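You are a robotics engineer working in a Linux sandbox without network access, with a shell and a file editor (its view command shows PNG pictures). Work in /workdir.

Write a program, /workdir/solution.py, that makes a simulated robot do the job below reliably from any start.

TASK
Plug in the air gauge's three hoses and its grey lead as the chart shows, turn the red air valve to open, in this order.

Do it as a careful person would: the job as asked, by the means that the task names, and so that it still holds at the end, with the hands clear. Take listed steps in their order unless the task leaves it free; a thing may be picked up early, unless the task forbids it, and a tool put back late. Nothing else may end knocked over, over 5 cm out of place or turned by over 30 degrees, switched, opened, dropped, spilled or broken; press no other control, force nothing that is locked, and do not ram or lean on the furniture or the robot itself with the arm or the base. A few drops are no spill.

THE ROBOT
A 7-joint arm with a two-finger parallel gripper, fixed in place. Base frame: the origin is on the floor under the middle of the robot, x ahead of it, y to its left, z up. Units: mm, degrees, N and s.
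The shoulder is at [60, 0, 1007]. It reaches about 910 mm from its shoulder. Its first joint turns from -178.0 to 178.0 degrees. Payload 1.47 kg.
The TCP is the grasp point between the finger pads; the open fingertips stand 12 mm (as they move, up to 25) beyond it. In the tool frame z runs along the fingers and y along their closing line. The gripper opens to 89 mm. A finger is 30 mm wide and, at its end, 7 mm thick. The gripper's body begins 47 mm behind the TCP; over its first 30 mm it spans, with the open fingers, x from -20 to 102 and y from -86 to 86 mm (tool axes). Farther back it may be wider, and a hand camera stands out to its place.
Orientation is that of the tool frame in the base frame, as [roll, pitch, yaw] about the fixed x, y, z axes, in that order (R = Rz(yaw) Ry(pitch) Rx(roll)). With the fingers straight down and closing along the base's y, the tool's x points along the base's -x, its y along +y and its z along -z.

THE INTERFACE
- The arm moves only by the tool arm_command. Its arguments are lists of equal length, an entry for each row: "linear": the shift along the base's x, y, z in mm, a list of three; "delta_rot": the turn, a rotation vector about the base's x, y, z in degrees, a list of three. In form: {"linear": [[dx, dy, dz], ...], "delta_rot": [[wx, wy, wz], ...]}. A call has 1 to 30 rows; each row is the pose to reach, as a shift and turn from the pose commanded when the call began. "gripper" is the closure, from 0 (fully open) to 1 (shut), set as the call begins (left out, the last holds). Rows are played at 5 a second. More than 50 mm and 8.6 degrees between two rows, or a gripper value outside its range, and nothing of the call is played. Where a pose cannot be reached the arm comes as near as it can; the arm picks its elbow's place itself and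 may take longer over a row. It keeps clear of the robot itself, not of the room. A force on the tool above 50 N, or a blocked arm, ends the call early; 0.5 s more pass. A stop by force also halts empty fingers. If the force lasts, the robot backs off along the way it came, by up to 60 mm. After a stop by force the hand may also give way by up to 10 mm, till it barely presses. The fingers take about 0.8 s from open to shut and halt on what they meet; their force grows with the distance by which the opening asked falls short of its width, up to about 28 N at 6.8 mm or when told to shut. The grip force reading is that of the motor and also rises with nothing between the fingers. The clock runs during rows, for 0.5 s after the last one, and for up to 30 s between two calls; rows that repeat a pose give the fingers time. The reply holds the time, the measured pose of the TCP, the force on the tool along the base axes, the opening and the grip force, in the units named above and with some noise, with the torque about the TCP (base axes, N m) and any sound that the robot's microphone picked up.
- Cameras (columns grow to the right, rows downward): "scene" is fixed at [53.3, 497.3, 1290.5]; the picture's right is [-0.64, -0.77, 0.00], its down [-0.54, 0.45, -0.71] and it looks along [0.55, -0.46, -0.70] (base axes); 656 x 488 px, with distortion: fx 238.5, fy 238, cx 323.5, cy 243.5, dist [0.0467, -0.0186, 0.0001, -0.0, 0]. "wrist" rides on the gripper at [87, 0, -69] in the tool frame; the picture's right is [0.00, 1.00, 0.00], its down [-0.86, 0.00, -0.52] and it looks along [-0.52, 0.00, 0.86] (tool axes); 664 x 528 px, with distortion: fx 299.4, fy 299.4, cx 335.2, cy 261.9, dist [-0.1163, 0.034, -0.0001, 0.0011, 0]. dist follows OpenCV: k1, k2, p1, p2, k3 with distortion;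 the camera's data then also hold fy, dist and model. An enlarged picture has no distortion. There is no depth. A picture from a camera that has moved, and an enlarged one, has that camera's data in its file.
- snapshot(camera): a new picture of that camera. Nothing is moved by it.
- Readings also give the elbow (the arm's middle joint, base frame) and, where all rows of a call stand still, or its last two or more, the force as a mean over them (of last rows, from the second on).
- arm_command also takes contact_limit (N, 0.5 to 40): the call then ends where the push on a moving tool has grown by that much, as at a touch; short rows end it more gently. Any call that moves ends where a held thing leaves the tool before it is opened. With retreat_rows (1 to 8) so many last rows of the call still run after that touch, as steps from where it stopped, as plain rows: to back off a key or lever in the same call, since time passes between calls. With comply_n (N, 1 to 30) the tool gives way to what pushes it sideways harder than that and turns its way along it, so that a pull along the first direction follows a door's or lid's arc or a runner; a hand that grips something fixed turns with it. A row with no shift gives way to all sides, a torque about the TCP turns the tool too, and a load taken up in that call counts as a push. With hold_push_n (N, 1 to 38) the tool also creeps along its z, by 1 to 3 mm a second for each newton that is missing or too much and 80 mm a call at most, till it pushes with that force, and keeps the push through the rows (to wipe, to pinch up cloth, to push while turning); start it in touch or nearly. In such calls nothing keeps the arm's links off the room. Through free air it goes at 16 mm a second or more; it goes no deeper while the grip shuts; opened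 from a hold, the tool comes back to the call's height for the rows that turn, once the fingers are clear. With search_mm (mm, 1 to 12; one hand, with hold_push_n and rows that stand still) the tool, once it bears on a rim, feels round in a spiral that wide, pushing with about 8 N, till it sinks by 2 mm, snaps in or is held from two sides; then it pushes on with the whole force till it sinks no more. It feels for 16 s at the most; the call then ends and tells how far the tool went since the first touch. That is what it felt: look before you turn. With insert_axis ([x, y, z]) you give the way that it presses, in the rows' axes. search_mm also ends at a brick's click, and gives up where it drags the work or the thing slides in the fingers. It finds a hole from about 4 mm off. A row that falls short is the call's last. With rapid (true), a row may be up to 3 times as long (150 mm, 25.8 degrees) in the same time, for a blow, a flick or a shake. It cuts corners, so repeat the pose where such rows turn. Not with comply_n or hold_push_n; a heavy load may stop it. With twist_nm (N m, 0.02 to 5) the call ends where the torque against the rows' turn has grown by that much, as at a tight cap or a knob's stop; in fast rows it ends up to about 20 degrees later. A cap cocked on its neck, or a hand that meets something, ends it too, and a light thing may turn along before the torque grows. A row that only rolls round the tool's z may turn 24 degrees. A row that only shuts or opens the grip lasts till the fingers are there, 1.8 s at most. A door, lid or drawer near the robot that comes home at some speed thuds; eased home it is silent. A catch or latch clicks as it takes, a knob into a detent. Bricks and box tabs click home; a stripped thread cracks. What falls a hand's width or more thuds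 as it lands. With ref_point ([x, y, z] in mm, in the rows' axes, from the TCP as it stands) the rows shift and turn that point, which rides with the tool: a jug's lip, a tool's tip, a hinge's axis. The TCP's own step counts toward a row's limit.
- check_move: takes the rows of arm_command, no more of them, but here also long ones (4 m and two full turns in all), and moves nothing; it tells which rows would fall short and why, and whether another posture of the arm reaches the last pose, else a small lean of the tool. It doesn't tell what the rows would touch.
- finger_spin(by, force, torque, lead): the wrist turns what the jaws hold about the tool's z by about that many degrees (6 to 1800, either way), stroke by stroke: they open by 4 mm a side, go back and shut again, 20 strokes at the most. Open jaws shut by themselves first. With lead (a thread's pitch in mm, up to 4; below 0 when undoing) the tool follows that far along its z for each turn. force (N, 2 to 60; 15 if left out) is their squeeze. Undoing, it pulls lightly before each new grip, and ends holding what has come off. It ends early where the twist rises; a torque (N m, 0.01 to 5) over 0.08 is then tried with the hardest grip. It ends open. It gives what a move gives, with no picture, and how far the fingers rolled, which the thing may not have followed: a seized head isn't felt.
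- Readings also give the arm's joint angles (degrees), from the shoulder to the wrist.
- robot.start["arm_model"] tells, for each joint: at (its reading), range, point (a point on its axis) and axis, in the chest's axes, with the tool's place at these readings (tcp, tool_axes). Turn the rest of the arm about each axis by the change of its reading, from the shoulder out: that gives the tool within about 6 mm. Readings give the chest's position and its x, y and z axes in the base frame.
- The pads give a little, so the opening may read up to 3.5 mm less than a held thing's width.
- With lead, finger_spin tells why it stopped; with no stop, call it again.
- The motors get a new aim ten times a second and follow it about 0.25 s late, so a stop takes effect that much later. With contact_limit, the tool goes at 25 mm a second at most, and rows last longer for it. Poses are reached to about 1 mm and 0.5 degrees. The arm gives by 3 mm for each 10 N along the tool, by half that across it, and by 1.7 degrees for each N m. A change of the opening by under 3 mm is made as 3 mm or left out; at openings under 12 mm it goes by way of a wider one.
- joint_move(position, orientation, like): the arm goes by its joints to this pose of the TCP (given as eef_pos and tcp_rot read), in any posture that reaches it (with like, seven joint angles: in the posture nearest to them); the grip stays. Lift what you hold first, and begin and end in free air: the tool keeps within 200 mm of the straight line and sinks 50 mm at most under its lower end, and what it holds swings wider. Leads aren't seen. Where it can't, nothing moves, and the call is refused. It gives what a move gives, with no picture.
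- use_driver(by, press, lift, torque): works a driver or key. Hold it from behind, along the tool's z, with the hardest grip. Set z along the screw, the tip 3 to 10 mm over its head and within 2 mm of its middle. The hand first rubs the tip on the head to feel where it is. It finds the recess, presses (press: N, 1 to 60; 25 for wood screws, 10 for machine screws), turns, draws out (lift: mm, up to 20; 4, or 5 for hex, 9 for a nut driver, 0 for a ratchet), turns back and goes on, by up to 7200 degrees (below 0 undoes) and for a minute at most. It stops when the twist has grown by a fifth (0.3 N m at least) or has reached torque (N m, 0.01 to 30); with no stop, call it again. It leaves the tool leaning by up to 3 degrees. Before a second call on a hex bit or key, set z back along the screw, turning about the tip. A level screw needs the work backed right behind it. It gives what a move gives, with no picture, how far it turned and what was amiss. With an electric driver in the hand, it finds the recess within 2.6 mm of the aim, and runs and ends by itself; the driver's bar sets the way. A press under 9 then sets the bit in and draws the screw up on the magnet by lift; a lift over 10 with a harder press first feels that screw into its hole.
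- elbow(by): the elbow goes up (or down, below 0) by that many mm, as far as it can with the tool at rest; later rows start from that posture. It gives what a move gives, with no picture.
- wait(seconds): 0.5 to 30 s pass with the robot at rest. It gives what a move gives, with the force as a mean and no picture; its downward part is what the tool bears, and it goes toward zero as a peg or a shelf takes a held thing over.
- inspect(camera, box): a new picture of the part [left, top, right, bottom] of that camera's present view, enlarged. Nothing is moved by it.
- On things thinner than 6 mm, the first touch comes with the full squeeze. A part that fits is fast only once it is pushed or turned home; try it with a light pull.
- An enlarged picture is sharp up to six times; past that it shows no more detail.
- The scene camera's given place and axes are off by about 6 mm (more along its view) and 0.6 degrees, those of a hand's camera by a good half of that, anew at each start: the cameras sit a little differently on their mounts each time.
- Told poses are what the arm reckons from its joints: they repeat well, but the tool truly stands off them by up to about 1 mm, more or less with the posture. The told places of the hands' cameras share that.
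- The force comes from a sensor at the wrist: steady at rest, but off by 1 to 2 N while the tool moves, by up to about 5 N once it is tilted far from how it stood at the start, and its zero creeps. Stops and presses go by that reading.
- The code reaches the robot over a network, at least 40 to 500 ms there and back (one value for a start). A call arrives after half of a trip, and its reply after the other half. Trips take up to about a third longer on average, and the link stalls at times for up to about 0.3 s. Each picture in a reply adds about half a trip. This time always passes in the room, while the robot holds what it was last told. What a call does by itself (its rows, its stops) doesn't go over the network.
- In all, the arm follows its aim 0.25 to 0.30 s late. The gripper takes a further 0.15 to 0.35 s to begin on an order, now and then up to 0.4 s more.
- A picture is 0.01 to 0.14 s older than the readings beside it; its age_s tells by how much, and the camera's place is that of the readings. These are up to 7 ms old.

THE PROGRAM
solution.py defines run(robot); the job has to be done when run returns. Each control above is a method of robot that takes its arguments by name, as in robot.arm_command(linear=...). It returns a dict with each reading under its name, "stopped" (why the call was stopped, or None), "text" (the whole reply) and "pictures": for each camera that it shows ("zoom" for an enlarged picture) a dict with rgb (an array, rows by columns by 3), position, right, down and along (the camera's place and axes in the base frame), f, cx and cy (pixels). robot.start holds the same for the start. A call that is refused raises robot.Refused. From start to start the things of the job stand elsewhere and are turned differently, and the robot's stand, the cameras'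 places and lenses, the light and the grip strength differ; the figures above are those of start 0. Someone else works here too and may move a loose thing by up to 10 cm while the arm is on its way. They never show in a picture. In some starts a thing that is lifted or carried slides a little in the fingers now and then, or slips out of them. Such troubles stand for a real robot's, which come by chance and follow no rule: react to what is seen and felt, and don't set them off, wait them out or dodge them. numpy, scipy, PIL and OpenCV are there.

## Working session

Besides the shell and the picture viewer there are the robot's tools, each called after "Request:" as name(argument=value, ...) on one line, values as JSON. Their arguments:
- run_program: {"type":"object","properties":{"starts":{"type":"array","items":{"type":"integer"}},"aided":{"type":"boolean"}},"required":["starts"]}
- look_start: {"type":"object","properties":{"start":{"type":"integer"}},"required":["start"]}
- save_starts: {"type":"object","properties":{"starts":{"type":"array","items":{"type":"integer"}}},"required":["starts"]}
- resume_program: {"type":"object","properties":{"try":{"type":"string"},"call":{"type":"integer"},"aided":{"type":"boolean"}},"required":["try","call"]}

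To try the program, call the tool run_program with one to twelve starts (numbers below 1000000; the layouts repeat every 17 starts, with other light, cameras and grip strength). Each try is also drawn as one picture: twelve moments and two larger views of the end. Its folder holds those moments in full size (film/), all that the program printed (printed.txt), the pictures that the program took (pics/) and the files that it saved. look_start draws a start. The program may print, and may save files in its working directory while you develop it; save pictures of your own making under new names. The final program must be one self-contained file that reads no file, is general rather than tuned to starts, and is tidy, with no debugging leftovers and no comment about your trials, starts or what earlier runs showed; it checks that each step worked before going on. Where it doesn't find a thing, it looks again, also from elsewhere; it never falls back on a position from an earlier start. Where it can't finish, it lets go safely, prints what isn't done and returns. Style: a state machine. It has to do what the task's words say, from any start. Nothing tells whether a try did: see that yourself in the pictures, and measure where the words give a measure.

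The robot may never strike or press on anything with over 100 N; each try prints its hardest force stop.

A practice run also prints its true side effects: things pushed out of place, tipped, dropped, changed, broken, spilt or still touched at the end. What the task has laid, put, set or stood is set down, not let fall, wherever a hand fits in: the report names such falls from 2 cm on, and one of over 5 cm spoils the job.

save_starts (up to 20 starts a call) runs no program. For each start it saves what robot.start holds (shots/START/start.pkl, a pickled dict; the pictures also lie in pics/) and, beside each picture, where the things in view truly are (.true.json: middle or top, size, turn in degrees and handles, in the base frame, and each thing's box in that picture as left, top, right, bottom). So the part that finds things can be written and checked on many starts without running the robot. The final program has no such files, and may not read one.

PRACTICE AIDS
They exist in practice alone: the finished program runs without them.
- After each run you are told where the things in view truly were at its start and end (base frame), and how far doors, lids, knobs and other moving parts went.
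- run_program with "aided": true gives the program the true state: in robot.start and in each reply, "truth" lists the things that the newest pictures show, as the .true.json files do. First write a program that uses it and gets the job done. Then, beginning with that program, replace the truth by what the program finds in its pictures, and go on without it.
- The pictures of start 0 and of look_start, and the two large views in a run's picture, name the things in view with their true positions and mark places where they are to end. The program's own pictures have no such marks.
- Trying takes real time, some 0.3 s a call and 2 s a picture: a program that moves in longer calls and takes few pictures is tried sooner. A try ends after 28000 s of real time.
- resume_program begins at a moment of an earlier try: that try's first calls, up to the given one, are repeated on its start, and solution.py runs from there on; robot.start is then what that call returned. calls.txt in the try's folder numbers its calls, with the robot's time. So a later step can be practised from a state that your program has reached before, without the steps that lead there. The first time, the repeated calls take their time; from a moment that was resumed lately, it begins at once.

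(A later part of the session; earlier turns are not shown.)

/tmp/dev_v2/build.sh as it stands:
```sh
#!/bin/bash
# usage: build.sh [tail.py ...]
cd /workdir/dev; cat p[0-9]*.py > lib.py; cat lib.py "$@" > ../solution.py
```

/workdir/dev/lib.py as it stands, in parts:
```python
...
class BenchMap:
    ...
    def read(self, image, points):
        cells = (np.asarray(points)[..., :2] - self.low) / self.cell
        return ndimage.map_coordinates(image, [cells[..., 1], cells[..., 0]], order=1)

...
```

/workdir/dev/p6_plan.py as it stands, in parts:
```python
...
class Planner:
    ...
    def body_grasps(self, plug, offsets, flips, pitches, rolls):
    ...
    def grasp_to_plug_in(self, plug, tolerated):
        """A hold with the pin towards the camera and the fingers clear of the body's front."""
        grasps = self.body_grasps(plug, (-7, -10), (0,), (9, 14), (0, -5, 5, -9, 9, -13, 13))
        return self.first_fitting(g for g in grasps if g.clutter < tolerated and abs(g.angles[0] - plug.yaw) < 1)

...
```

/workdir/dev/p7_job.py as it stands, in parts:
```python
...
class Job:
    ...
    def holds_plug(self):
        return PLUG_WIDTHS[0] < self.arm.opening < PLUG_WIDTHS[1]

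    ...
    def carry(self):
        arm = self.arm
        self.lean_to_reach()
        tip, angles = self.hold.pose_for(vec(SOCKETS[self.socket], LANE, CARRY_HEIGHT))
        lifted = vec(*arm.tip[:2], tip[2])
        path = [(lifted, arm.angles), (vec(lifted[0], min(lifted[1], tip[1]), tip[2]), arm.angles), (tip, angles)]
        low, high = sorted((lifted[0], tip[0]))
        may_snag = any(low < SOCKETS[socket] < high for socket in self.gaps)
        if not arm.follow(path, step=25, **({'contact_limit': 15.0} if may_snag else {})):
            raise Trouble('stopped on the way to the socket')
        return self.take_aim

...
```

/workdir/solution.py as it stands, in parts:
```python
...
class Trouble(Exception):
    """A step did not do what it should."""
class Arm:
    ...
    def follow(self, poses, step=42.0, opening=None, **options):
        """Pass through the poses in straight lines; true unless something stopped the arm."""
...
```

Request:
run_program(starts=[311,306,307,308,309,313,314,315,317,320,321,322])

```text
start 311: the program ran to its end; ended at 870 s after 446 calls; force stops 0; side effects: none; picture: runs/037_start311/film.png
truly, at the start (base frame, mm): blue hose middle [355.0, 249.0, 743.0]; blue hose plug middle [168.0, 390.0, 747.0], turned 52.0 degrees; blue hose plug middle [547.0, 114.0, 747.0], turned 53.0 degrees; red hose middle [410.0, 340.0, 743.0]; red hose plug middle [234.0, 494.0, 747.0], turned 49.0 degrees; red hose plug middle [585.0, 185.0, 747.0], turned 49.0 degrees; yellow hose middle [557.0, 81.0, 743.0]; yellow hose plug middle [432.0, 279.0, 747.0], turned 32.0 degrees; yellow hose plug middle [682.0, -117.0, 747.0], turned 32.0 degrees; grey lead middle [644.0, 34.0, 743.0]; grey lead plug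 middle [495.0, 214.0, 747.0], turned 40.0 degrees; grey lead plug middle [794.0, -146.0, 747.0], turned 40.0 degrees; red air valve middle [485.0, 522.0, 825.0], turned to 0.0 degrees (shut 0.0, open 90.0)
truly, at the end (base frame, mm): blue hose middle [392.0, 296.0, 762.0]; blue hose plug middle [409.0, 444.0, 780.0], turned -45.0 degrees; blue hose plug middle [545.0, 308.0, 780.0], turned 135.0 degrees; red hose middle [449.0, 236.0, 758.0]; red hose plug middle [479.0, 373.0, 780.0], turned -45.0 degrees; red hose plug middle [584.0, 269.0, 780.0], turned 135.0 degrees; yellow hose middle [598.0, 84.0, 760.0]; yellow hose plug middle [661.0, 191.0, 780.0], turned -46.0 degrees; yellow hose plug middle [727.0, 126.0, 780.0], turned 135.0 degrees; grey lead middle [633.0, 68.0, 758.0]; grey lead plug middle [622.0, 230.0, 780.0], turned -45.0 degrees; grey lead plug middle [798.0, 55.0, 780.0], turned 135.0 degrees; red air valve middle [486.0, 520.0, 825.0], turned to 90.0 degrees (shut 0.0, open 90.0)
truly, parts that move: red air valve turns from 0 (shut) to 90 (open) degrees: 0 at the start, 0 to 90 on the way, 90 at the end
all is plugged in and the air is on

start 306: the program ran to its end; ended at 665 s after 432 calls; force stops 0; side effects: none; picture: runs/037_start306/film.png
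truly, at the start (base frame, mm): blue hose middle [295.0, 239.0, 743.0]; blue hose plug middle [105.0, 375.0, 747.0], turned 54.0 degrees; blue hose plug middle [485.0, 102.0, 747.0], turned 54.0 degrees; red hose middle [492.0, 210.0, 743.0]; red hose plug middle [320.0, 369.0, 747.0], turned 47.0 degrees; red hose plug middle [663.0, 51.0, 747.0], turned 47.0 degrees; yellow hose middle [607.0, -53.0, 743.0]; yellow hose plug middle [431.0, 101.0, 747.0], turned 49.0 degrees; yellow hose plug middle [783.0, -207.0, 747.0], turned 49.0 degrees; grey lead middle [562.0, 106.0, 743.0]; grey lead plug middle [398.0, 273.0, 747.0], turned 44.0 degrees; grey lead plug middle [726.0, -61.0, 747.0], turned 44.0 degrees; red air valve middle [450.0, 486.0, 825.0], turned to 0.0 degrees (shut 0.0, open 90.0)
truly, at the end (base frame, mm): blue hose middle [357.0, 260.0, 761.0]; blue hose plug middle [373.0, 409.0, 780.0], turned -46.0 degrees; blue hose plug middle [509.0, 272.0, 780.0], turned 135.0 degrees; red hose middle [412.0, 204.0, 759.0]; red hose plug middle [444.0, 338.0, 780.0], turned -45.0 degrees; red hose plug middle [548.0, 234.0, 780.0], turned 135.0 degrees; yellow hose middle [565.0, 44.0, 761.0]; yellow hose plug middle [626.0, 156.0, 780.0], turned -45.0 degrees; yellow hose plug middle [692.0, 90.0, 780.0], turned 135.0 degrees; grey lead middle [598.0, 32.0, 758.0]; grey lead plug middle [587.0, 195.0, 780.0], turned -45.0 degrees; grey lead plug middle [762.0, 19.0, 780.0], turned 136.0 degrees; red air valve middle [451.0, 485.0, 825.0], turned to 90.0 degrees (shut 0.0, open 90.0)
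truly, parts that move: red air valve turns from 0 (shut) to 90 (open) degrees: 0 at the start, 0 to 90 on the way, 90 at the end
all is plugged in and the air is on

start 307: the program ran to its end; ended at 936 s after 548 calls; force stops 0; side effects: none; picture: runs/037_start307/film.png
truly, at the start (base frame, mm): blue hose middle [370.0, -171.0, 743.0]; blue hose plug middle [359.0, 63.0, 747.0], turned 3.0 degrees; blue hose plug middle [381.0, -405.0, 747.0], turned 3.0 degrees; red hose middle [424.0, -129.0, 743.0]; red hose plug middle [397.0, 104.0, 747.0], turned 6.0 degrees; red hose plug middle [449.0, -362.0, 747.0], turned 6.0 degrees; yellow hose middle [319.0, -400.0, 743.0]; yellow hose plug middle [309.0, -166.0, 747.0], turned 2.0 degrees; yellow hose plug middle [329.0, -634.0, 747.0], turned 2.0 degrees; grey lead middle [443.0, -470.0, 745.0]; grey lead plug middle [460.0, -238.0, 748.0], turned -12.0 degrees; grey lead plug middle [446.0, -704.0, 747.0], turned 1.0 degrees; red air valve middle [612.0, 26.0, 825.0], turned to 0.0 degrees (shut 0.0, open 90.0)
truly, at the end (base frame, mm): blue hose middle [387.0, -68.0, 760.0]; blue hose plug middle [503.0, 25.0, 780.0], turned -90.0 degrees; blue hose plug middle [503.0, -167.0, 780.0], turned 90.0 degrees; red hose middle [385.0, -149.0, 758.0]; red hose plug middle [503.0, -75.0, 780.0], turned -90.0 degrees; red hose plug middle [503.0, -222.0, 780.0], turned 90.0 degrees; yellow hose middle [380.0, -369.0, 763.0]; yellow hose plug middle [503.0, -332.0, 780.0], turned -90.0 degrees; yellow hose plug middle [503.0, -425.0, 780.0], turned 91.0 degrees; grey lead middle [396.0, -399.0, 759.0]; grey lead plug middle [503.0, -277.0, 780.0], turned -90.0 degrees; grey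 lead plug middle [503.0, -525.0, 780.0], turned 90.0 degrees; red air valve middle [612.0, 24.0, 825.0], turned to 90.0 degrees (shut 0.0, open 90.0)
truly, parts that move: red air valve turns from 0 (shut) to 90 (open) degrees: 0 at the start, 0 to 90 on the way, 90 at the end
carry: stopped on the way to the socket
take_aim: the plug sits badly in the fingers
carry: stopped on the way to the socket
all is plugged in and the air is on

start 308: the program ran to its end; ended at 831 s after 463 calls; force stops 0; side effects: none; picture: runs/037_start308/film.png
truly, at the start (base frame, mm): blue hose middle [359.0, -95.0, 743.0]; blue hose plug middle [364.0, 139.0, 747.0], turned -1.0 degrees; blue hose plug middle [355.0, -329.0, 747.0], turned -1.0 degrees; red hose middle [436.0, -99.0, 743.0]; red hose plug middle [445.0, 135.0, 747.0], turned -2.0 degrees; red hose plug middle [425.0, -333.0, 747.0], turned -2.0 degrees; yellow hose middle [304.0, -325.0, 743.0]; yellow hose plug middle [280.0, -92.0, 747.0], turned 6.0 degrees; yellow hose plug middle [327.0, -558.0, 747.0], turned 6.0 degrees; grey lead middle [376.0, -438.0, 743.0]; grey lead plug middle [391.0, -204.0, 747.0], turned -4.0 degrees; grey lead plug middle [361.0, -671.0, 747.0], turned -4.0 degrees; red air valve middle [612.0, 26.0, 825.0], turned to 0.0 degrees (shut 0.0, open 90.0)
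truly, at the end (base frame, mm): blue hose middle [387.0, -68.0, 761.0]; blue hose plug middle [503.0, 25.0, 780.0], turned -90.0 degrees; blue hose plug middle [503.0, -167.0, 780.0], turned 90.0 degrees; red hose middle [385.0, -148.0, 758.0]; red hose plug middle [503.0, -75.0, 780.0], turned -89.0 degrees; red hose plug middle [503.0, -222.0, 780.0], turned 90.0 degrees; yellow hose middle [381.0, -368.0, 761.0]; yellow hose plug middle [503.0, -332.0, 780.0], turned -91.0 degrees; yellow hose plug middle [503.0, -425.0, 780.0], turned 91.0 degrees; grey lead middle [396.0, -399.0, 759.0]; grey lead plug middle [503.0, -277.0, 780.0], turned -90.0 degrees; grey lead plug middle [503.0, -525.0, 780.0], turned 90.0 degrees; red air valve middle [612.0, 24.0, 825.0], turned to 90.0 degrees (shut 0.0, open 90.0)
truly, parts that move: red air valve turns from 0 (shut) to 90 (open) degrees: 0 at the start, 0 to 90 on the way, 90 at the end
carry: stopped on the way to the socket
all is plugged in and the air is on

start 309: the program ran to its end; ended at 972 s after 542 calls; force stops 0; side effects: none; picture: runs/037_start309/film.png
truly, at the start (base frame, mm): blue hose middle [441.0, 168.0, 743.0]; blue hose plug middle [271.0, 328.0, 747.0], turned 47.0 degrees; blue hose plug middle [611.0, 7.0, 747.0], turned 47.0 degrees; red hose middle [405.0, 329.0, 743.0]; red hose plug middle [219.0, 470.0, 747.0], turned 53.0 degrees; red hose plug middle [591.0, 187.0, 747.0], turned 53.0 degrees; yellow hose middle [572.0, -52.0, 743.0]; yellow hose plug middle [417.0, 123.0, 747.0], turned 42.0 degrees; yellow hose plug middle [728.0, -227.0, 747.0], turned 42.0 degrees; grey lead middle [689.0, 23.0, 743.0]; grey lead plug middle [495.0,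 153.0, 747.0], turned 56.0 degrees; grey lead plug middle [884.0, -107.0, 747.0], turned 56.0 degrees; red air valve middle [450.0, 486.0, 825.0], turned to 0.0 degrees (shut 0.0, open 90.0)
truly, at the end (base frame, mm): blue hose middle [359.0, 259.0, 760.0]; blue hose plug middle [373.0, 409.0, 780.0], turned -45.0 degrees; blue hose plug middle [509.0, 272.0, 780.0], turned 135.0 degrees; red hose middle [411.0, 204.0, 761.0]; red hose plug middle [444.0, 338.0, 780.0], turned -46.0 degrees; red hose plug middle [548.0, 234.0, 780.0], turned 135.0 degrees; yellow hose middle [565.0, 44.0, 760.0]; yellow hose plug middle [626.0, 156.0, 780.0], turned -45.0 degrees; yellow hose plug middle [692.0, 90.0, 780.0], turned 135.0 degrees; grey lead middle [596.0, 32.0, 758.0]; grey lead plug middle [587.0, 195.0, 780.0], turned -45.0 degrees; grey lead plug middle [762.0, 20.0, 780.0], turned 135.0 degrees; red air valve middle [451.0, 485.0, 825.0], turned to 90.0 degrees (shut 0.0, open 90.0)
truly, parts that move: red air valve turns from 0 (shut) to 90 (open) degrees: 0 at the start, 0 to 90 on the way, 90 at the end
carry: stopped on the way to the socket
carry: stopped on the way to the socket
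all is plugged in and the air is on

start 313: the program ran to its end; ended at 855 s after 493 calls; force stops 0; side effects: none; picture: runs/037_start313/film.png
truly, at the start (base frame, mm): blue hose middle [432.0, 176.0, 743.0]; blue hose plug middle [265.0, 340.0, 747.0], turned 46.0 degrees; blue hose plug middle [599.0, 12.0, 747.0], turned 46.0 degrees; red hose middle [429.0, 314.0, 743.0]; red hose plug middle [268.0, 484.0, 747.0], turned 43.0 degrees; red hose plug middle [589.0, 143.0, 747.0], turned 43.0 degrees; yellow hose middle [605.0, -77.0, 743.0]; yellow hose plug middle [428.0, 76.0, 747.0], turned 49.0 degrees; yellow hose plug middle [782.0, -230.0, 747.0], turned 49.0 degrees; grey lead middle [671.0, 61.0, 743.0]; grey lead plug middle [466.0, 172.0, 747.0], turned 61.0 degrees; grey lead plug middle [877.0, -51.0, 747.0], turned 61.0 degrees; red air valve middle [450.0, 486.0, 825.0], turned to 0.0 degrees (shut 0.0, open 90.0)
truly, at the end (base frame, mm): blue hose middle [357.0, 260.0, 760.0]; blue hose plug middle [373.0, 409.0, 780.0], turned -45.0 degrees; blue hose plug middle [509.0, 272.0, 780.0], turned 135.0 degrees; red hose middle [412.0, 203.0, 759.0]; red hose plug middle [444.0, 338.0, 780.0], turned -44.0 degrees; red hose plug middle [548.0, 234.0, 780.0], turned 135.0 degrees; yellow hose middle [568.0, 40.0, 761.0]; yellow hose plug middle [626.0, 156.0, 780.0], turned -45.0 degrees; yellow hose plug middle [692.0, 90.0, 780.0], turned 135.0 degrees; grey lead middle [597.0, 32.0, 758.0]; grey lead plug middle [587.0, 195.0, 780.0], turned -45.0 degrees; grey lead plug middle [762.0, 20.0, 780.0], turned 135.0 degrees; red air valve middle [451.0, 485.0, 825.0], turned to 90.0 degrees (shut 0.0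, open 90.0)
truly, parts that move: red air valve turns from 0 (shut) to 90 (open) degrees: 0 at the start, 0 to 90 on the way, 90 at the end
all is plugged in and the air is on

start 314: the program ran to its end; ended at 845 s after 518 calls; force stops 0; side effects: none; picture: runs/037_start314/film.png
truly, at the start (base frame, mm): blue hose middle [120.0, 391.0, 743.0]; blue hose plug middle [-113.0, 412.0, 747.0], turned 85.0 degrees; blue hose plug middle [353.0, 370.0, 747.0], turned 85.0 degrees; red hose middle [151.0, 475.0, 743.0]; red hose plug middle [-78.0, 524.0, 747.0], turned 78.0 degrees; red hose plug middle [377.0, 414.0, 748.0], turned 70.0 degrees; yellow hose middle [544.0, 338.0, 743.0]; yellow hose plug middle [311.0, 316.0, 747.0], turned 95.0 degrees; yellow hose plug middle [777.0, 359.0, 747.0], turned 95.0 degrees; grey lead middle [387.0, 435.0, 743.0]; grey lead plug middle [154.0, 410.0, 747.0], turned 96.0 degrees; grey lead plug middle [619.0, 458.0, 747.0], turned 96.0 degrees; red air valve middle [74.0, 612.0, 825.0], turned to 0.0 degrees (shut 0.0, open 90.0)
truly, at the end (base frame, mm): blue hose middle [169.0, 387.0, 760.0]; blue hose plug middle [75.0, 503.0, 780.0], turned 0.0 degrees; blue hose plug middle [268.0, 503.0, 780.0], turned -180.0 degrees; red hose middle [247.0, 385.0, 759.0]; red hose plug middle [175.0, 503.0, 780.0], turned 0.0 degrees; red hose plug middle [323.0, 503.0, 780.0], turned -180.0 degrees; yellow hose middle [468.0, 381.0, 762.0]; yellow hose plug middle [432.0, 503.0, 780.0], turned -1.0 degrees; yellow hose plug middle [525.0, 502.0, 780.0], turned 179.0 degrees; grey lead middle [470.0, 430.0, 758.0]; grey lead plug middle [377.0, 503.0, 780.0], turned -1.0 degrees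; grey lead plug middle [625.0, 503.0, 780.0], turned 0.0 degrees; red air valve middle [76.0, 612.0, 825.0], turned to 90.0 degrees (shut 0.0, open 90.0)
truly, parts that move: red air valve turns from 0 (shut) to 90 (open) degrees: 0 at the start, 0 to 90 on the way, 90 at the end
take_aim: the plug sits badly in the fingers
all is plugged in and the air is on

start 315: the program ran to its end; ended at 792 s after 453 calls; force stops 0; side effects: none; picture: runs/037_start315/film.png
truly, at the start (base frame, mm): blue hose middle [235.0, 409.0, 743.0]; blue hose plug middle [2.0, 394.0, 747.0], turned 94.0 degrees; blue hose plug middle [469.0, 424.0, 747.0], turned 94.0 degrees; red hose middle [10.0, 538.0, 743.0]; red hose plug middle [-219.0, 587.0, 747.0], turned 78.0 degrees; red hose plug middle [239.0, 488.0, 747.0], turned 78.0 degrees; yellow hose middle [577.0, 481.0, 743.0]; yellow hose plug middle [349.0, 533.0, 747.0], turned 77.0 degrees; yellow hose plug middle [805.0, 428.0, 747.0], turned 77.0 degrees; grey lead middle [373.0, 469.0, 743.0]; grey lead plug middle [139.0, 482.0, 747.0], turned 87.0 degrees; grey lead plug middle [606.0, 456.0, 747.0], turned 87.0 degrees; red air valve middle [24.0, 662.0, 825.0], turned to 0.0 degrees (shut 0.0, open 90.0)
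truly, at the end (base frame, mm): blue hose middle [119.0, 437.0, 760.0]; blue hose plug middle [25.0, 553.0, 780.0], turned 0.0 degrees; blue hose plug middle [218.0, 553.0, 780.0], turned -180.0 degrees; red hose middle [197.0, 435.0, 759.0]; red hose plug middle [125.0, 553.0, 780.0], turned 0.0 degrees; red hose plug middle [273.0, 553.0, 780.0], turned -180.0 degrees; yellow hose middle [407.0, 435.0, 760.0]; yellow hose plug middle [383.0, 553.0, 780.0], turned 0.0 degrees; yellow hose plug middle [475.0, 553.0, 780.0], turned -180.0 degrees; grey lead middle [450.0, 445.0, 759.0]; grey lead plug middle [328.0, 553.0, 780.0], turned 0.0 degrees; grey lead plug middle [575.0, 553.0, 780.0], turned -180.0 degrees; red air valve middle [26.0, 662.0, 825.0], turned to 90.0 degrees (shut 0.0, open 90.0)
truly, parts that move: red air valve turns from 0 (shut) to 90 (open) degrees: 0 at the start, 0 to 90 on the way, 90 at the end
all is plugged in and the air is on

start 317: the program ran to its end; ended at 794 s after 481 calls; force stops 0; side effects: none; picture: runs/037_start317/film.png
truly, at the start (base frame, mm): blue hose middle [489.0, -8.0, 743.0]; blue hose plug middle [495.0, 226.0, 747.0], turned -1.0 degrees; blue hose plug middle [484.0, -242.0, 747.0], turned -1.0 degrees; red hose middle [462.0, -189.0, 743.0]; red hose plug middle [469.0, 45.0, 747.0], turned -2.0 degrees; red hose plug middle [455.0, -423.0, 747.0], turned -2.0 degrees; yellow hose middle [356.0, -470.0, 743.0]; yellow hose plug middle [337.0, -237.0, 747.0], turned 5.0 degrees; yellow hose plug middle [375.0, -703.0, 747.0], turned 5.0 degrees; grey lead middle [432.0, -411.0, 743.0]; grey lead plug middle [417.0, -178.0, 747.0], turned 4.0 degrees; grey lead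 plug middle [446.0, -645.0, 747.0], turned 4.0 degrees; red air valve middle [612.0, 26.0, 825.0], turned to 0.0 degrees (shut 0.0, open 90.0)
truly, at the end (base frame, mm): blue hose middle [387.0, -70.0, 760.0]; blue hose plug middle [503.0, 25.0, 780.0], turned -89.0 degrees; blue hose plug middle [503.0, -167.0, 780.0], turned 90.0 degrees; red hose middle [384.0, -148.0, 760.0]; red hose plug middle [503.0, -75.0, 780.0], turned -90.0 degrees; red hose plug middle [503.0, -222.0, 780.0], turned 90.0 degrees; yellow hose middle [381.0, -369.0, 761.0]; yellow hose plug middle [503.0, -332.0, 780.0], turned -90.0 degrees; yellow hose plug middle [503.0, -425.0, 780.0], turned 90.0 degrees; grey lead middle [395.0, -398.0, 758.0]; grey lead plug middle [503.0, -277.0, 780.0], turned -90.0 degrees; grey lead plug middle [503.0, -525.0, 780.0], turned 90.0 degrees; red air valve middle [612.0, 24.0, 825.0], turned to 90.0 degrees (shut 0.0, open 90.0)
truly, parts that move: red air valve turns from 0 (shut) to 90 (open) degrees: 0 at the start, 0 to 90 on the way, 90 at the end
all is plugged in and the air is on

start 320: the program ran to its end; ended at 912 s after 552 calls; force stops 0; side effects: none; picture: runs/037_start320/film.png
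truly, at the start (base frame, mm): blue hose middle [187.0, 395.0, 744.0]; blue hose plug middle [-46.0, 415.0, 747.0], turned 85.0 degrees; blue hose plug middle [416.0, 355.0, 748.0], turned 71.0 degrees; red hose middle [269.0, 436.0, 743.0]; red hose plug middle [35.0, 427.0, 747.0], turned 92.0 degrees; red hose plug middle [503.0, 445.0, 747.0], turned 92.0 degrees; yellow hose middle [462.0, 303.0, 743.0]; yellow hose plug middle [228.0, 288.0, 747.0], turned 94.0 degrees; yellow hose plug middle [695.0, 319.0, 747.0], turned 94.0 degrees; grey lead middle [440.0, 376.0, 743.0]; grey lead plug middle [207.0, 388.0, 747.0], turned 86.0 degrees; grey lead plug middle [674.0, 361.0, 747.0], turned 87.0 degrees; red air valve middle [74.0, 612.0, 825.0], turned to 0.0 degrees (shut 0.0, open 90.0)
truly, at the end (base frame, mm): blue hose middle [173.0, 387.0, 761.0]; blue hose plug middle [75.0, 503.0, 780.0], turned -1.0 degrees; blue hose plug middle [268.0, 503.0, 780.0], turned -180.0 degrees; red hose middle [251.0, 384.0, 758.0]; red hose plug middle [175.0, 503.0, 780.0], turned 0.0 degrees; red hose plug middle [323.0, 503.0, 780.0], turned -180.0 degrees; yellow hose middle [469.0, 381.0, 761.0]; yellow hose plug middle [433.0, 503.0, 780.0], turned 0.0 degrees; yellow hose plug middle [525.0, 503.0, 780.0], turned 180.0 degrees; grey lead middle [500.0, 394.0, 758.0]; grey lead plug middle [378.0, 503.0, 780.0], turned 0.0 degrees; grey lead plug middle [625.0, 503.0, 780.0], turned -180.0 degrees; red air valve middle [76.0, 612.0, 825.0], turned to 90.0 degrees (shut 0.0, open 90.0)
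truly, parts that move: red air valve turns from 0 (shut) to 90 (open) degrees: 0 at the start, 0 to 90 on the way, 90 at the end
all is plugged in and the air is on

start 321: the program ran to its end; ended at 756 s after 495 calls; force stops 0; side effects: none; picture: runs/037_start321/film.png
truly, at the start (base frame, mm): blue hose middle [263.0, 331.0, 743.0]; blue hose plug middle [30.0, 326.0, 747.0], turned 91.0 degrees; blue hose plug middle [497.0, 335.0, 747.0], turned 91.0 degrees; red hose middle [163.0, 433.0, 745.0]; red hose plug middle [-66.0, 386.0, 747.0], turned 99.0 degrees; red hose plug middle [387.0, 501.0, 748.0], turned 110.0 degrees; yellow hose middle [481.0, 455.0, 743.0]; yellow hose plug middle [256.0, 399.0, 747.0], turned 97.0 degrees; yellow hose plug middle [705.0, 512.0, 747.0], turned 97.0 degrees; grey lead middle [482.0, 441.0, 745.0]; grey lead plug middle [252.0, 482.0, 747.0], turned 83.0 degrees; grey lead plug middle [714.0, 424.0, 747.0], turned 96.0 degrees; red air valve middle [74.0, 612.0, 825.0], turned to 0.0 degrees (shut 0.0, open 90.0)
truly, at the end (base frame, mm): blue hose middle [169.0, 387.0, 761.0]; blue hose plug middle [75.0, 503.0, 780.0], turned 0.0 degrees; blue hose plug middle [268.0, 503.0, 780.0], turned -180.0 degrees; red hose middle [248.0, 385.0, 759.0]; red hose plug middle [175.0, 502.0, 779.0], turned 0.0 degrees; red hose plug middle [323.0, 503.0, 780.0], turned 180.0 degrees; yellow hose middle [455.0, 386.0, 762.0]; yellow hose plug middle [432.0, 503.0, 780.0], turned -1.0 degrees; yellow hose plug middle [525.0, 503.0, 780.0], turned 180.0 degrees; grey lead middle [500.0, 395.0, 759.0]; grey lead plug middle [378.0, 503.0, 780.0], turned 0.0 degrees; grey lead plug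 middle [626.0, 502.0, 780.0], turned -179.0 degrees; red air valve middle [76.0, 612.0, 825.0], turned to 90.0 degrees (shut 0.0, open 90.0)
truly, parts that move: red air valve turns from 0 (shut) to 90 (open) degrees: 0 at the start, 0 to 90 on the way, 90 at the end
all is plugged in and the air is on

start 322: the program ran to its end; ended at 678 s after 439 calls; force stops 0; side effects: none; picture: runs/037_start322/film.png
truly, at the start (base frame, mm): blue hose middle [366.0, -139.0, 743.0]; blue hose plug middle [365.0, 95.0, 747.0], turned 0.0 degrees; blue hose plug middle [367.0, -373.0, 747.0], turned 0.0 degrees; red hose middle [452.0, -174.0, 743.0]; red hose plug middle [421.0, 58.0, 747.0], turned 8.0 degrees; red hose plug middle [483.0, -406.0, 747.0], turned 8.0 degrees; yellow hose middle [424.0, -471.0, 743.0]; yellow hose plug middle [433.0, -237.0, 747.0], turned -2.0 degrees; yellow hose plug middle [415.0, -705.0, 747.0], turned -2.0 degrees; grey lead middle [399.0, -338.0, 743.0]; grey lead plug middle [400.0, -104.0, 747.0], turned 0.0 degrees; grey lead plug middle [396.0, -572.0, 747.0], turned 0.0 degrees; red air valve middle [612.0, 26.0, 825.0], turned to 0.0 degrees (shut 0.0, open 90.0)
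truly, at the end (base frame, mm): blue hose middle [387.0, -69.0, 761.0]; blue hose plug middle [503.0, 25.0, 780.0], turned -90.0 degrees; red hose middle [385.0, -148.0, 759.0]; red hose plug middle [503.0, -75.0, 780.0], turned -90.0 degrees; red hose plug middle [503.0, -222.0, 780.0], turned 90.0 degrees; yellow hose middle [381.0, -380.0, 760.0]; yellow hose plug middle [503.0, -332.0, 780.0], turned -90.0 degrees; yellow hose plug middle [503.0, -425.0, 780.0], turned 90.0 degrees; grey lead middle [394.0, -399.0, 765.0]; grey lead plug middle [503.0, -277.0, 780.0], turned -90.0 degrees; grey lead plug middle [503.0, -525.0, 780.0], turned 90.0 degrees
truly, parts that move: red air valve turns from 0 (shut) to 90 (open) degrees: 0 at the start, 0 to 90 on the way, 90 at the end
all is plugged in and the air is on
```

View /workdir/runs/037_start322/film.png

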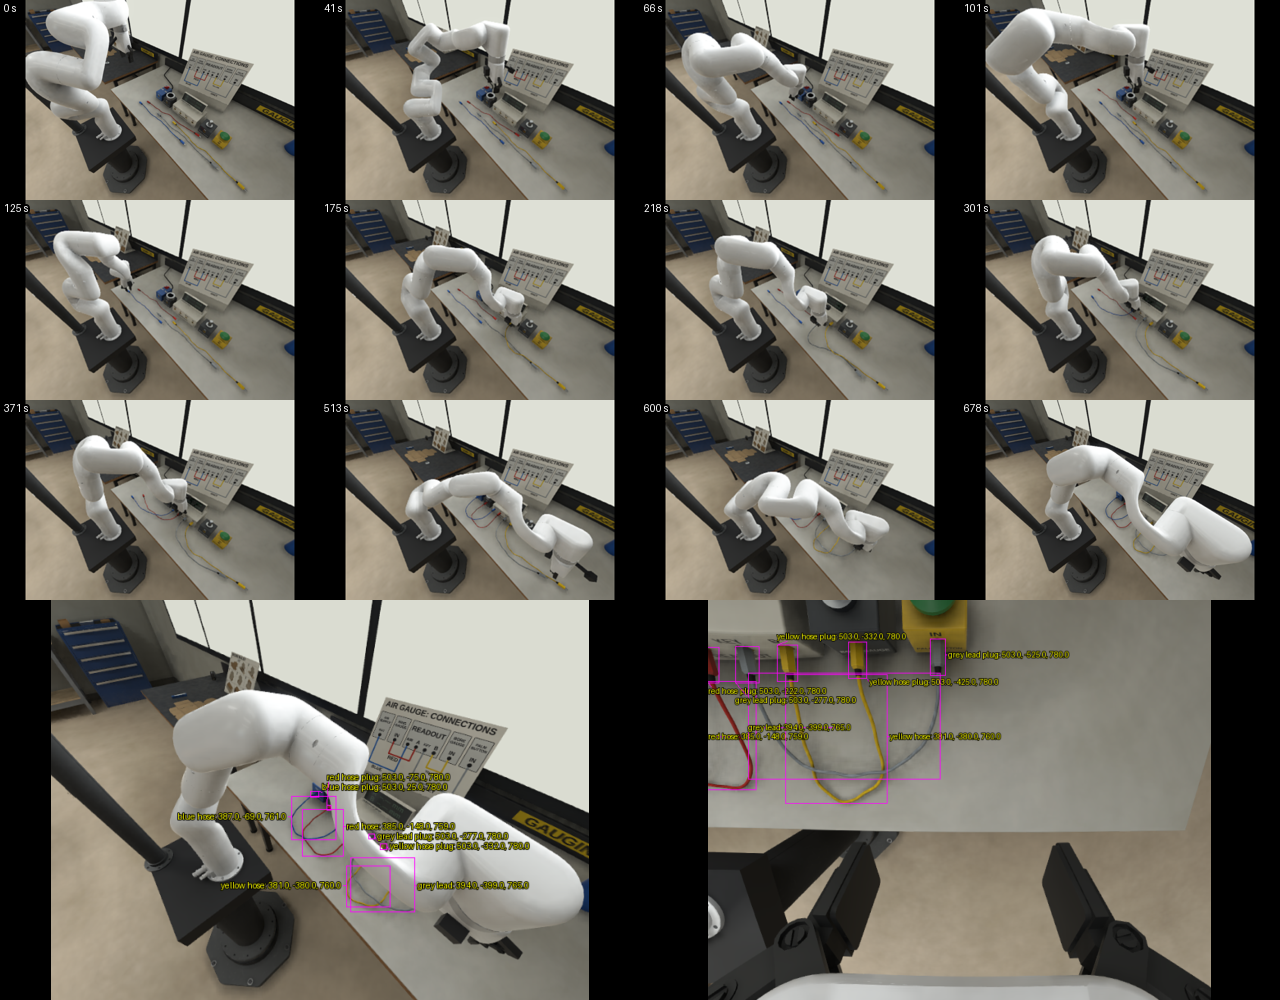

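```bash
cd /workdir && cp dev/lib.py backup/lib_037.py; for s in 307 308 309 314; do echo "--- $s"; grep -n -B5 -A8 'TROUBLE' runs/037_start$s/log.txt | cut -c1-170; done | head -120
```

```text
--- 307
99-  #98 t190 [199.0 -204.2 26.5] [182.1 8.8 0.2] F [-0.2 -0.3 -0.0] w 28.1  J [-2 -8 -38 157 2 35 -133] 
100-  #99 t193 [199.8 -205.2 2.3] [182.1 8.8 0.2] F [-0.1 0.2 0.9] w 28.1  J [0 -2 -39 157 11 30 -140] stopped in row 12: the force on the tool changed by as much 
101-  #100 t195 [199.9 -205.2 2.5] [182.1 8.8 0.2] F [-0.0 0.4 1.0] w 16.6  J [0 -2 -39 157 11 30 -140] 
102-== carry readout B yellow [193 -205] 182 arc 0 [182 9 0] open 28 clutter 0
103-  #101 t197 [220.6 -190.3 49.7] [169.8 8.8 0.5] F [0.2 0.3 -0.0] w 0.0  J [-4 -9 -38 153 3 39 -123] stopped in row 5: the held thing left the tool; the commande
104:!! TROUBLE carry stopped on the way to the socket
105-== recover
106-== let_go
107-  #102 t199 [220.6 -190.3 49.8] [169.9 8.8 0.4] F [0.1 0.4 0.1] w 18.0  J [-4 -9 -38 153 3 39 -123] 
108-  #103 t200 [223.6 -191.2 69.5] [169.9 8.8 0.4] F [0.3 0.1 -0.3] w 18.0  J [-5 -13 -37 152 -0 44 -121] 
109-  #104 t202 [223.3 -190.4 149.8] [169.9 8.8 0.4] F [0.2 0.2 0.1] w 50.0  J [-8 -23 -32 145 -6 60 -114] 
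110-== look
111-  #105 t205 [-40.2 -172.5 226.1] [89.8 16.2 0.1] F [0.7 0.2 0.2] w 88.9  J [-13 -60 24 158 22 64 -4] 
112-  #107 t208 [270.8 -172.2 225.0] [90.0 16.0 0.0] F [0.1 -0.1 -0.0] w 88.9  J [-29 -31 -17 145 3 54 -46] 
--
351-  #321 t566 [-121.3 -79.7 2.6] [156.7 8.8 -0.3] F [0.1 0.3 0.8] w 16.6  J [27 8 -6 148 22 18 -66] 
352-== carry ring gauge IN red [-126 -77] 156 arc 0 [156 9 0] open 28 clutter 0
353-  #322 t570 [100.3 -89.9 50.4] [89.9 8.8 -0.1] F [0.0 0.0 0.3] w 16.6  J [3 -7 -15 157 -0 22 -12] 
354-== take_aim
355-   fit [4.0 -0.9 -3.3 9.4 0.2 0.7] 0.7 guess [5.9 0.0 -3.9] 8.8
356:!! TROUBLE take_aim the plug sits badly in the fingers
357-== recover
358-== put_down
359-   move [36 -16] 0.0 expect [-90 -93]
360-  #324 t574 [-84.5 -96.9 54.9] [156.4 9.3 0.4] F [0.5 0.0 0.1] w 16.6  J [25 -6 -11 153 14 28 -64] 
361-== set_down
362-  #325 t575 [-83.5 -96.5 33.7] [156.4 8.8 0.4] F [0.5 0.0 0.0] w 16.6  J [26 -2 -11 153 17 24 -66] 
363-  #326 t577 [-83.5 -96.4 34.0] [156.4 8.8 0.4] F [0.5 0.1 -0.1] w 16.6  J [26 -2 -11 153 17 24 -66] 
364-  #327 t580 [-84.4 -96.9 4.4] [156.4 8.8 0.4] F [-0.5 -0.1 0.4] w 16.6  J [26 4 -10 153 24 19 -72] 
--
428-  #385 t673 [-98.8 -194.9 25.7] [159.6 9.1 0.3] F [-0.4 -0.0 0.4] w 28.1  J [23 -17 1 171 20 21 -63] 
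429-  #386 t676 [-97.6 -194.6 2.4] [159.6 9.1 0.2] F [0.4 0.1 0.3] w 28.1  J [27 -10 -1 170 26 14 -68] stopped in row 11: the force on the tool changed by as much 
430-  #387 t678 [-97.6 -194.7 2.6] [159.6 9.1 0.3] F [0.4 0.2 0.5] w 16.6  J [27 -10 -2 170 26 14 -68] 
431-== carry supply OUT blue [-104 -193] 160 arc 0 [160 9 0] open 28 clutter 0
432-  #388 t679 [-77.1 -173.2 49.9] [144.6 9.1 0.2] F [0.3 0.0 -0.5] w 0.0  J [15 -21 4 169 16 26 -50] stopped in row 6: the held thing left the tool; the commande
433:!! TROUBLE carry stopped on the way to the socket
434-== recover
435-== let_go
436-  #389 t682 [-77.1 -173.0 49.9] [144.5 9.1 0.1] F [0.0 -0.0 -0.3] w 18.0  J [15 -21 4 169 16 26 -50] 
437-  #390 t683 [-74.3 -174.9 69.3] [144.5 9.1 0.1] F [-0.0 0.0 -0.4] w 18.0  J [14 -26 4 169 14 31 -48] 
438-  #391 t684 [-74.6 -175.4 150.7] [144.5 9.1 0.1] F [0.2 -0.1 -0.1] w 50.0  J [12 -39 4 161 10 51 -45] 
439-== look
440-  #392 t687 [-40.0 -172.4 225.1] [89.8 16.1 0.4] F [0.3 -0.4 0.2] w 88.9  J [-4 -57 17 159 14 61 3] 
441-  #394 t690 [270.5 -172.9 225.6] [90.2 16.0 -0.3] F [0.2 -0.1 -0.2] w 88.9  J [-19 -33 -25 145 -4 54 -40] 
--- 308
95-  #94 t193 [208.3 -187.8 26.1] [184.0 8.8 0.1] F [-0.6 -0.2 0.3] w 28.3  J [7 -4 -46 153 6 36 -138] 
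96-  #95 t196 [208.0 -188.9 6.4] [184.0 8.8 0.1] F [0.3 -0.4 0.6] w 28.3  J [8 2 -45 153 14 33 -144] stopped in row 9: the force on the tool changed by as much a
97-  #96 t198 [208.2 -188.1 7.3] [184.0 8.7 0.0] F [0.4 0.6 2.0] w 15.6  J [8 1 -45 153 14 33 -144] 
98-== carry readout B yellow [201 -186] 184 arc 0 [184 9 0] open 28 clutter 37
99-  #97 t199 [207.6 -189.8 53.6] [184.0 8.7 0.1] F [0.5 -0.1 -0.2] w 0.0  J [5 -11 -44 152 -2 42 -131] stopped in row 3: the held thing left the tool; the commande
100:!! TROUBLE carry stopped on the way to the socket
101-== recover
102-== let_go
103-  #98 t201 [207.8 -189.7 53.6] [184.0 8.8 0.2] F [0.5 -0.0 -0.1] w 18.0  J [5 -11 -44 152 -2 42 -132] 
104-  #99 t203 [210.3 -189.9 73.5] [184.0 8.8 0.1] F [-0.2 -0.2 -0.1] w 18.0  J [3 -14 -43 151 -5 46 -129] 
105-  #100 t204 [211.1 -188.9 150.3] [184.0 8.8 0.1] F [0.0 0.1 -0.3] w 49.9  J [0 -24 -38 144 -9 62 -124] 
106-== look
107-  #101 t208 [-40.2 -172.6 224.9] [89.9 15.9 -0.1] F [-0.1 0.1 0.1] w 88.8  J [-10 -58 21 159 19 62 -2] 
108-  #103 t212 [270.5 -173.3 226.2] [90.0 15.9 -0.1] F [-0.1 -0.1 0.3] w 88.8  J [-26 -31 -19 144 2 54 -45] 
--- 309
300-  #277 t518 [217.8 -120.1 26.4] [-25.0 9.1 -0.1] F [0.1 -0.1 0.3] w 28.5  J [-12 15 40 134 -30 39 122] 
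301-  #278 t522 [218.7 -120.4 2.1] [-25.0 9.1 -0.1] F [0.0 -0.1 0.5] w 28.5  J [-10 19 36 134 -35 37 126] stopped in row 12: the force on the tool changed by as much 
302-  #279 t524 [218.5 -120.4 2.3] [-25.0 9.1 -0.1] F [-0.2 -0.1 0.7] w 16.8  J [-10 19 37 134 -35 37 126] 
303-== carry readout A red [224 -123] -25 arc 0 [-25 9 0] open 28 clutter 0
304-  #280 t526 [220.4 -117.6 50.0] [-15.6 9.2 -0.1] F [-0.0 0.1 0.0] w 0.0  J [-14 10 42 135 -26 40 109] stopped in row 5: the held thing left the tool; the commande
305:!! TROUBLE carry stopped on the way to the socket
306-== recover
307-== let_go
308-  #281 t528 [220.3 -117.7 50.0] [-15.6 9.1 -0.1] F [0.0 0.2 0.0] w 17.9  J [-14 10 42 135 -26 40 109] 
309-  #282 t529 [217.2 -117.3 69.7] [-15.6 9.1 -0.1] F [0.0 0.2 -0.2] w 17.9  J [-14 7 43 135 -21 42 105] 
310-  #283 t531 [217.4 -116.5 149.8] [-15.6 9.1 0.0] F [0.0 0.1 -0.1] w 49.9  J [-15 -5 43 130 -7 53 94] 
311-== look
312-  #284 t535 [-40.1 -172.3 225.6] [90.0 16.0 -0.3] F [-0.0 0.1 -0.1] w 88.8  J [36 -38 26 148 15 52 6] 
313-  #286 t538 [270.8 -172.8 225.4] [90.1 16.0 0.1] F [-0.0 0.1 -0.4] w 88.8  J [22 -25 -10 141 6 50 -36] 
--
367-  #335 t620 [-104.3 -29.7 26.6] [145.1 9.2 -0.2] F [0.2 -0.4 0.4] w 28.0  J [55 21 8 124 6 28 -43] 
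368-  #336 t623 [-104.1 -29.5 2.5] [145.1 9.2 -0.2] F [-0.0 0.1 0.5] w 28.0  J [55 24 8 124 6 24 -43] stopped in row 12: the force on the tool changed by as much 
369-  #337 t625 [-104.1 -29.5 2.7] [145.0 9.2 -0.2] F [-0.1 0.1 0.5] w 16.3  J [55 24 8 124 6 24 -43] 
370-== carry ring gauge IN red [-109 -27] 145 arc 0 [145 9 0] open 28 clutter 0
371-  #338 t627 [-104.0 -73.8 49.9] [145.1 9.2 -0.2] F [-0.1 0.3 -0.4] w 0.0  J [54 12 10 134 7 28 -42] stopped in row 5: the held thing left the tool; the commande
372:!! TROUBLE carry stopped on the way to the socket
373-== recover
374-== let_go
375-  #339 t629 [-104.1 -73.8 50.0] [145.1 9.2 -0.2] F [-0.0 0.2 -0.1] w 17.9  J [54 12 10 133 7 28 -42] 
376-  #340 t630 [-101.5 -75.6 69.2] [145.1 9.3 -0.2] F [-0.2 0.4 -0.2] w 17.9  J [54 8 10 134 7 31 -42] 
377-  #341 t632 [-101.7 -76.1 150.1] [145.1 9.3 -0.2] F [-0.1 0.2 -0.1] w 49.9  J [53 -1 11 129 8 44 -42] 
378-== look
379-  #342 t635 [-39.3 -172.3 225.2] [90.0 16.0 -0.3] F [0.0 0.2 -0.2] w 88.8  J [44 -36 19 148 8 51 12] 
380-  #344 t638 [270.2 -173.4 226.2] [90.0 15.9 0.2] F [-0.2 0.3 -0.2] w 88.8  J [32 -26 -20 141 -0 50 -32] 
--- 314
196-  #183 t311 [186.8 -140.2 2.5] [3.6 9.3 -0.1] F [-0.1 0.3 0.5] w 16.3  J [88 13 -23 143 -9 21 70] 
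197-== carry readout AIR blue [192 -139] 4 arc 0 [4 9 0] open 28 clutter 0
198-  #184 t315 [192.9 -89.9 50.1] [89.9 9.0 -0.3] F [0.2 -0.3 0.2] w 16.3  J [71 10 -8 136 12 27 -37] 
199-== take_aim
200-   fit [4.6 0.8 -4.5 8.3 -0.3 6.6] 0.72 guess [6.0 -0.0 -3.9] 9.3
201:!! TROUBLE take_aim the plug sits badly in the fingers
202-== recover
203-== put_down
204-   move [0 32] 0.0 expect [192 -107]
205-  #186 t320 [184.3 -108.4 55.2] [4.3 7.9 0.3] F [0.1 0.0 -0.8] w 16.3  J [91 8 -24 136 -6 33 68] 
206-== set_down
207-  #187 t321 [185.0 -108.4 33.0] [3.8 7.9 0.3] F [-0.1 -0.2 -0.3] w 16.3  J [90 12 -24 136 -5 29 67] 
208-  #188 t322 [185.0 -108.4 33.2] [3.8 7.9 0.3] F [0.0 -0.2 -0.4] w 16.3  J [90 12 -24 136 -5 29 67] 
209-  #189 t325 [183.9 -108.1 4.0] [3.8 7.9 0.3] F [0.0 0.0 0.1] w 16.3  J [88 16 -22 137 -2 24 66] 
```

```bash
cd /workdir && python3 - <<'E'
import glob,re,numpy as np,collections
xs=[];rows=[]
for d in sorted(glob.glob('runs/034_*')+glob.glob('runs/037_*')):
    t=open(d+'/log.txt').read()
    c=collections.Counter(re.findall(r'^== (\w+)',t,re.M))
    for m in re.finditer(r'fit \[([^\]]+)\] ([\d.]+)',t): xs.append([float(v) for v in m.group(1).split()]+[float(m.group(2))])
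    F=np.array([[float(v) for v in m.split()] for m in re.findall(r' F \[([^\]]+)\]',t)])
    g=re.findall(r'gaps \[([^\]]*)\]',t)[-1]
    lv=re.findall(r'lever (\S+)',t)[-1][:5]
    print(d[5:],'L%d'%(int(d.split('start')[1])%17),'looks',c['look'],'shift',c['shift'],'haul',c['haul'],'back',c['draw_back'],'put',c['put_down'],'tis',c['take_in_socket'],'shake',c['shake_off'],'trb',t.count('TROUBLE'),'snaps',t.count('snap'),'Fmax %.0f'%np.linalg.norm(F,axis=1).max(),'gaps',g,'lever',lv)
xs=np.array(xs); print(np.round(np.percentile(xs,[0,2,10,50,90,98,100],axis=0),1))
E
```

```text
034_start112 L10 looks 19 shift 9 haul 0 back 0 put 0 tis 0 shake 0 trb 0 snaps 8 Fmax 18 gaps 0.2 -0.5 -0.1 0.0 -0.2 -0.5 0.2 -0.2 lever 135.0
034_start113 L11 looks 14 shift 4 haul 0 back 0 put 0 tis 0 shake 0 trb 0 snaps 8 Fmax 18 gaps 0.0 0.0 -0.1 0.8 0.0 0.0 0.8 1.9 lever 135.4
034_start114 L12 looks 19 shift 9 haul 0 back 0 put 0 tis 0 shake 0 trb 2 snaps 8 Fmax 18 gaps 0.5 -0.2 0.5 -0.5 -0.2 -0.5 0.5 -0.4 lever 133.7
034_start115 L13 looks 18 shift 7 haul 0 back 3 put 1 tis 0 shake 0 trb 1 snaps 8 Fmax 18 gaps 0.1 -0.1 0.0 0.7 0.0 0.0 0.8 0.2 lever 135.0
034_start116 L14 looks 16 shift 6 haul 0 back 0 put 0 tis 0 shake 0 trb 1 snaps 8 Fmax 18 gaps -0.1 -0.5 0.0 -0.5 -0.5 -0.5 0.4 -0.1 lever 134.8
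034_start120 L1 looks 13 shift 3 haul 0 back 0 put 0 tis 0 shake 0 trb 0 snaps 8 Fmax 18 gaps -0.5 0.0 -0.5 0.0 0.0 -0.1 1.5 1.0 lever 134.5
034_start123 L4 looks 15 shift 5 haul 0 back 0 put 0 tis 0 shake 0 trb 2 snaps 8 Fmax 18 gaps -0.5 -0.5 -0.5 -0.2 -0.5 -0.5 0.8 -0.2 lever 135.0
034_start124 L5 looks 19 shift 8 haul 1 back 0 put 0 tis 0 shake 0 trb 0 snaps 8 Fmax 18 gaps -0.4 -0.5 0.0 -0.5 -0.5 -1.0 -0.2 -0.5 lever 135.1
034_start125 L6 looks 15 shift 5 haul 0 back 0 put 0 tis 0 shake 0 trb 0 snaps 8 Fmax 18 gaps -0.2 -0.5 0.0 0.0 -0.4 -0.5 0.5 0.8 lever 135.0
034_start126 L7 looks 13 shift 3 haul 0 back 0 put 0 tis 0 shake 0 trb 0 snaps 8 Fmax 18 gaps 0.0 -0.5 0.0 -0.2 -0.5 -1.0 0.0 -1.0 lever 135.1
034_start128 L9 looks 13 shift 3 haul 0 back 0 put 0 tis 0 shake 0 trb 0 snaps 8 Fmax 18 gaps 0.0 -0.5 0.0 -0.5 -0.5 -0.5 0.4 0.0 lever 135.1
034_start141 L5 looks 19 shift 7 haul 1 back 0 put 1 tis 0 shake 0 trb 1 snaps 8 Fmax 18 gaps 0.0 -0.2 0.0 0.2 0.0 -0.1 1.0 0.8 lever 135.2
037_start306 L0 looks 12 shift 2 haul 0 back 0 put 0 tis 0 shake 0 trb 0 snaps 8 Fmax 18 gaps -0.5 -0.5 -0.5 -0.5 -0.5 -0.5 -0.2 0.6 lever 134.8
037_start307 L1 looks 17 shift 4 haul 0 back 0 put 1 tis 0 shake 0 trb 3 snaps 8 Fmax 17 gaps 0.0 -0.5 0.0 -0.2 -0.5 -0.5 0.1 -0.2 lever 135.1
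037_start308 L2 looks 14 shift 3 haul 0 back 0 put 0 tis 0 shake 0 trb 1 snaps 8 Fmax 18 gaps 0.2 0.2 0.0 0.5 0.0 0.5 1.0 1.8 lever 135.2
037_start309 L3 looks 17 shift 5 haul 0 back 0 put 0 tis 0 shake 0 trb 2 snaps 8 Fmax 18 gaps 2.0 0.0 1.0 0.4 0.0 -0.5 0.5 -0.2 lever 135.1
037_start311 L5 looks 13 shift 3 haul 0 back 0 put 0 tis 0 shake 0 trb 0 snaps 8 Fmax 18 gaps -0.5 0.0 -0.1 0.8 0.0 -0.5 1.0 0.5 lever 135.2
037_start313 L7 looks 15 shift 5 haul 0 back 0 put 0 tis 0 shake 0 trb 0 snaps 8 Fmax 18 gaps -0.5 -0.5 -0.4 -0.5 -1.0 -1.0 -0.2 -1.0 lever 134.9
037_start314 L8 looks 16 shift 5 haul 0 back 0 put 1 tis 0 shake 0 trb 1 snaps 8 Fmax 18 gaps 0.2 0.0 0.0 0.0 0.0 0.0 0.2 0.3 lever 135.2
037_start315 L9 looks 13 shift 3 haul 0 back 0 put 0 tis 0 shake 0 trb 0 snaps 8 Fmax 19 gaps 0.0 0.0 0.0 0.0 -0.5 -0.4 0.8 0.8 lever 135.3
037_start317 L11 looks 14 shift 4 haul 0 back 0 put 0 tis 0 shake 0 trb 0 snaps 8 Fmax 18 gaps 0.0 -0.8 -0.5 -0.4 -0.5 -0.5 0.5 0.4 lever 135.0
037_start320 L14 looks 18 shift 8 haul 0 back 0 put 0 tis 0 shake 0 trb 0 snaps 8 Fmax 19 gaps 0.0 0.0 0.0 0.2 -0.5 0.2 0.4 0.2 lever 135.1
037_start321 L15 looks 15 shift 5 haul 0 back 0 put 0 tis 0 shake 0 trb 0 snaps 8 Fmax 19 gaps 0.2 -0.5 0.5 -0.5 -0.5 -0.5 0.0 0.5 lever 135.1
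037_start322 L16 looks 12 shift 2 haul 0 back 0 put 0 tis 0 shake 0 trb 0 snaps 8 Fmax 17 gaps -0.5 -0.5 -0.5 0.0 -0.2 0.4 1.0 2.2 lever 135.1
[[  4.   -1.6  -5.2   2.8  -1.8 -45.2   0.6]
 [  4.8  -1.4  -4.4   8.6  -0.7 -30.3   0.6]
 [  5.6  -1.1  -3.7   9.2  -0.5 -14.5   0.7]
 [  7.    0.6  -3.    9.7   0.2   0.    0.7]
 [  9.1   1.5   0.2  10.5   0.6   0.9   0.7]
 [ 10.5   1.8   1.9  14.6   1.5  26.9   0.7]
 [ 11.9   2.5   2.3  14.9   2.5  38.7   0.7]]
```

```bash
cd /workdir && grep -h TROUBLE runs/028_*/log.txt runs/034_*/log.txt runs/037_*/log.txt | sed 's/[0-9.]* mm//' | sort | uniq -c | sort -rn | head -20; cat dev/ed.py; python3 - <<'E'
import sys; sys.path.insert(0,'dev')
import re
p='dev/p7_job.py'; s=open(p).read()
old="""        if not arm.follow(path, step=25, **({'contact_limit': 15.0} if may_snag else {})):
            raise Trouble('stopped on the way to the socket')
"""
new="""        if not arm.follow(path, step=25, **({'contact_limit': 15.0} if may_snag else {})) and self.holds_plug():
            raise Trouble('stopped on the way to the socket')
"""
assert old in s; open(p,'w').write(s.replace(old,new))
p='dev/p6_plan.py'; s=open(p).read()
old="self.body_grasps(plug, (-7, -10), (0,)"
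assert old in s; open(p,'w').write(s.replace(old,"self.body_grasps(plug, (-8, -10), (0,)"))
E
dev/build.sh; awk 'length>120' solution.py; python3 -m pyflakes solution.py 2>&1 | head; python3 - <<'E'
import re,ast
s=open('/workdir/solution.py').read(); t=ast.parse(s)
names=[n.name for n in ast.walk(t) if isinstance(n,(ast.FunctionDef,ast.ClassDef))]+[x.id for n in t.body if isinstance(n,ast.Assign) for tt in n.targets for x in ast.walk(tt) if isinstance(x,ast.Name)]
print([n for n in names if len(re.findall(r'\b'+n+r'\b',s))<2], len(s.splitlines()))
E
```

```text
      7 !! TROUBLE carry stopped on the way to the socket
      4 !! TROUBLE take_aim the plug sits badly in the fingers
      3 !! TROUBLE shift the fingers came down on something
      2 !! TROUBLE shift the hold is out of reach
      1 !! TROUBLE shift the fingers shut on nothing
      1 !! TROUBLE draw_back the pin does not go into the socket
def sub(f,a,b,n=1):
    f='/workdir/dev/'+f; s=open(f).read(); assert s.count(a)>=1,(f,a); open(f,'w').write(s.replace(a,b,n))
def cut(f,a,z,b):
    f='/workdir/dev/'+f; s=open(f).read(); i=s.index(a); j=s.index(z,i) if z else len(s); open(f,'w').write(s[:i]+b+s[j:])
python3.13: No module named pyflakes
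['on_plane'] 1638
```

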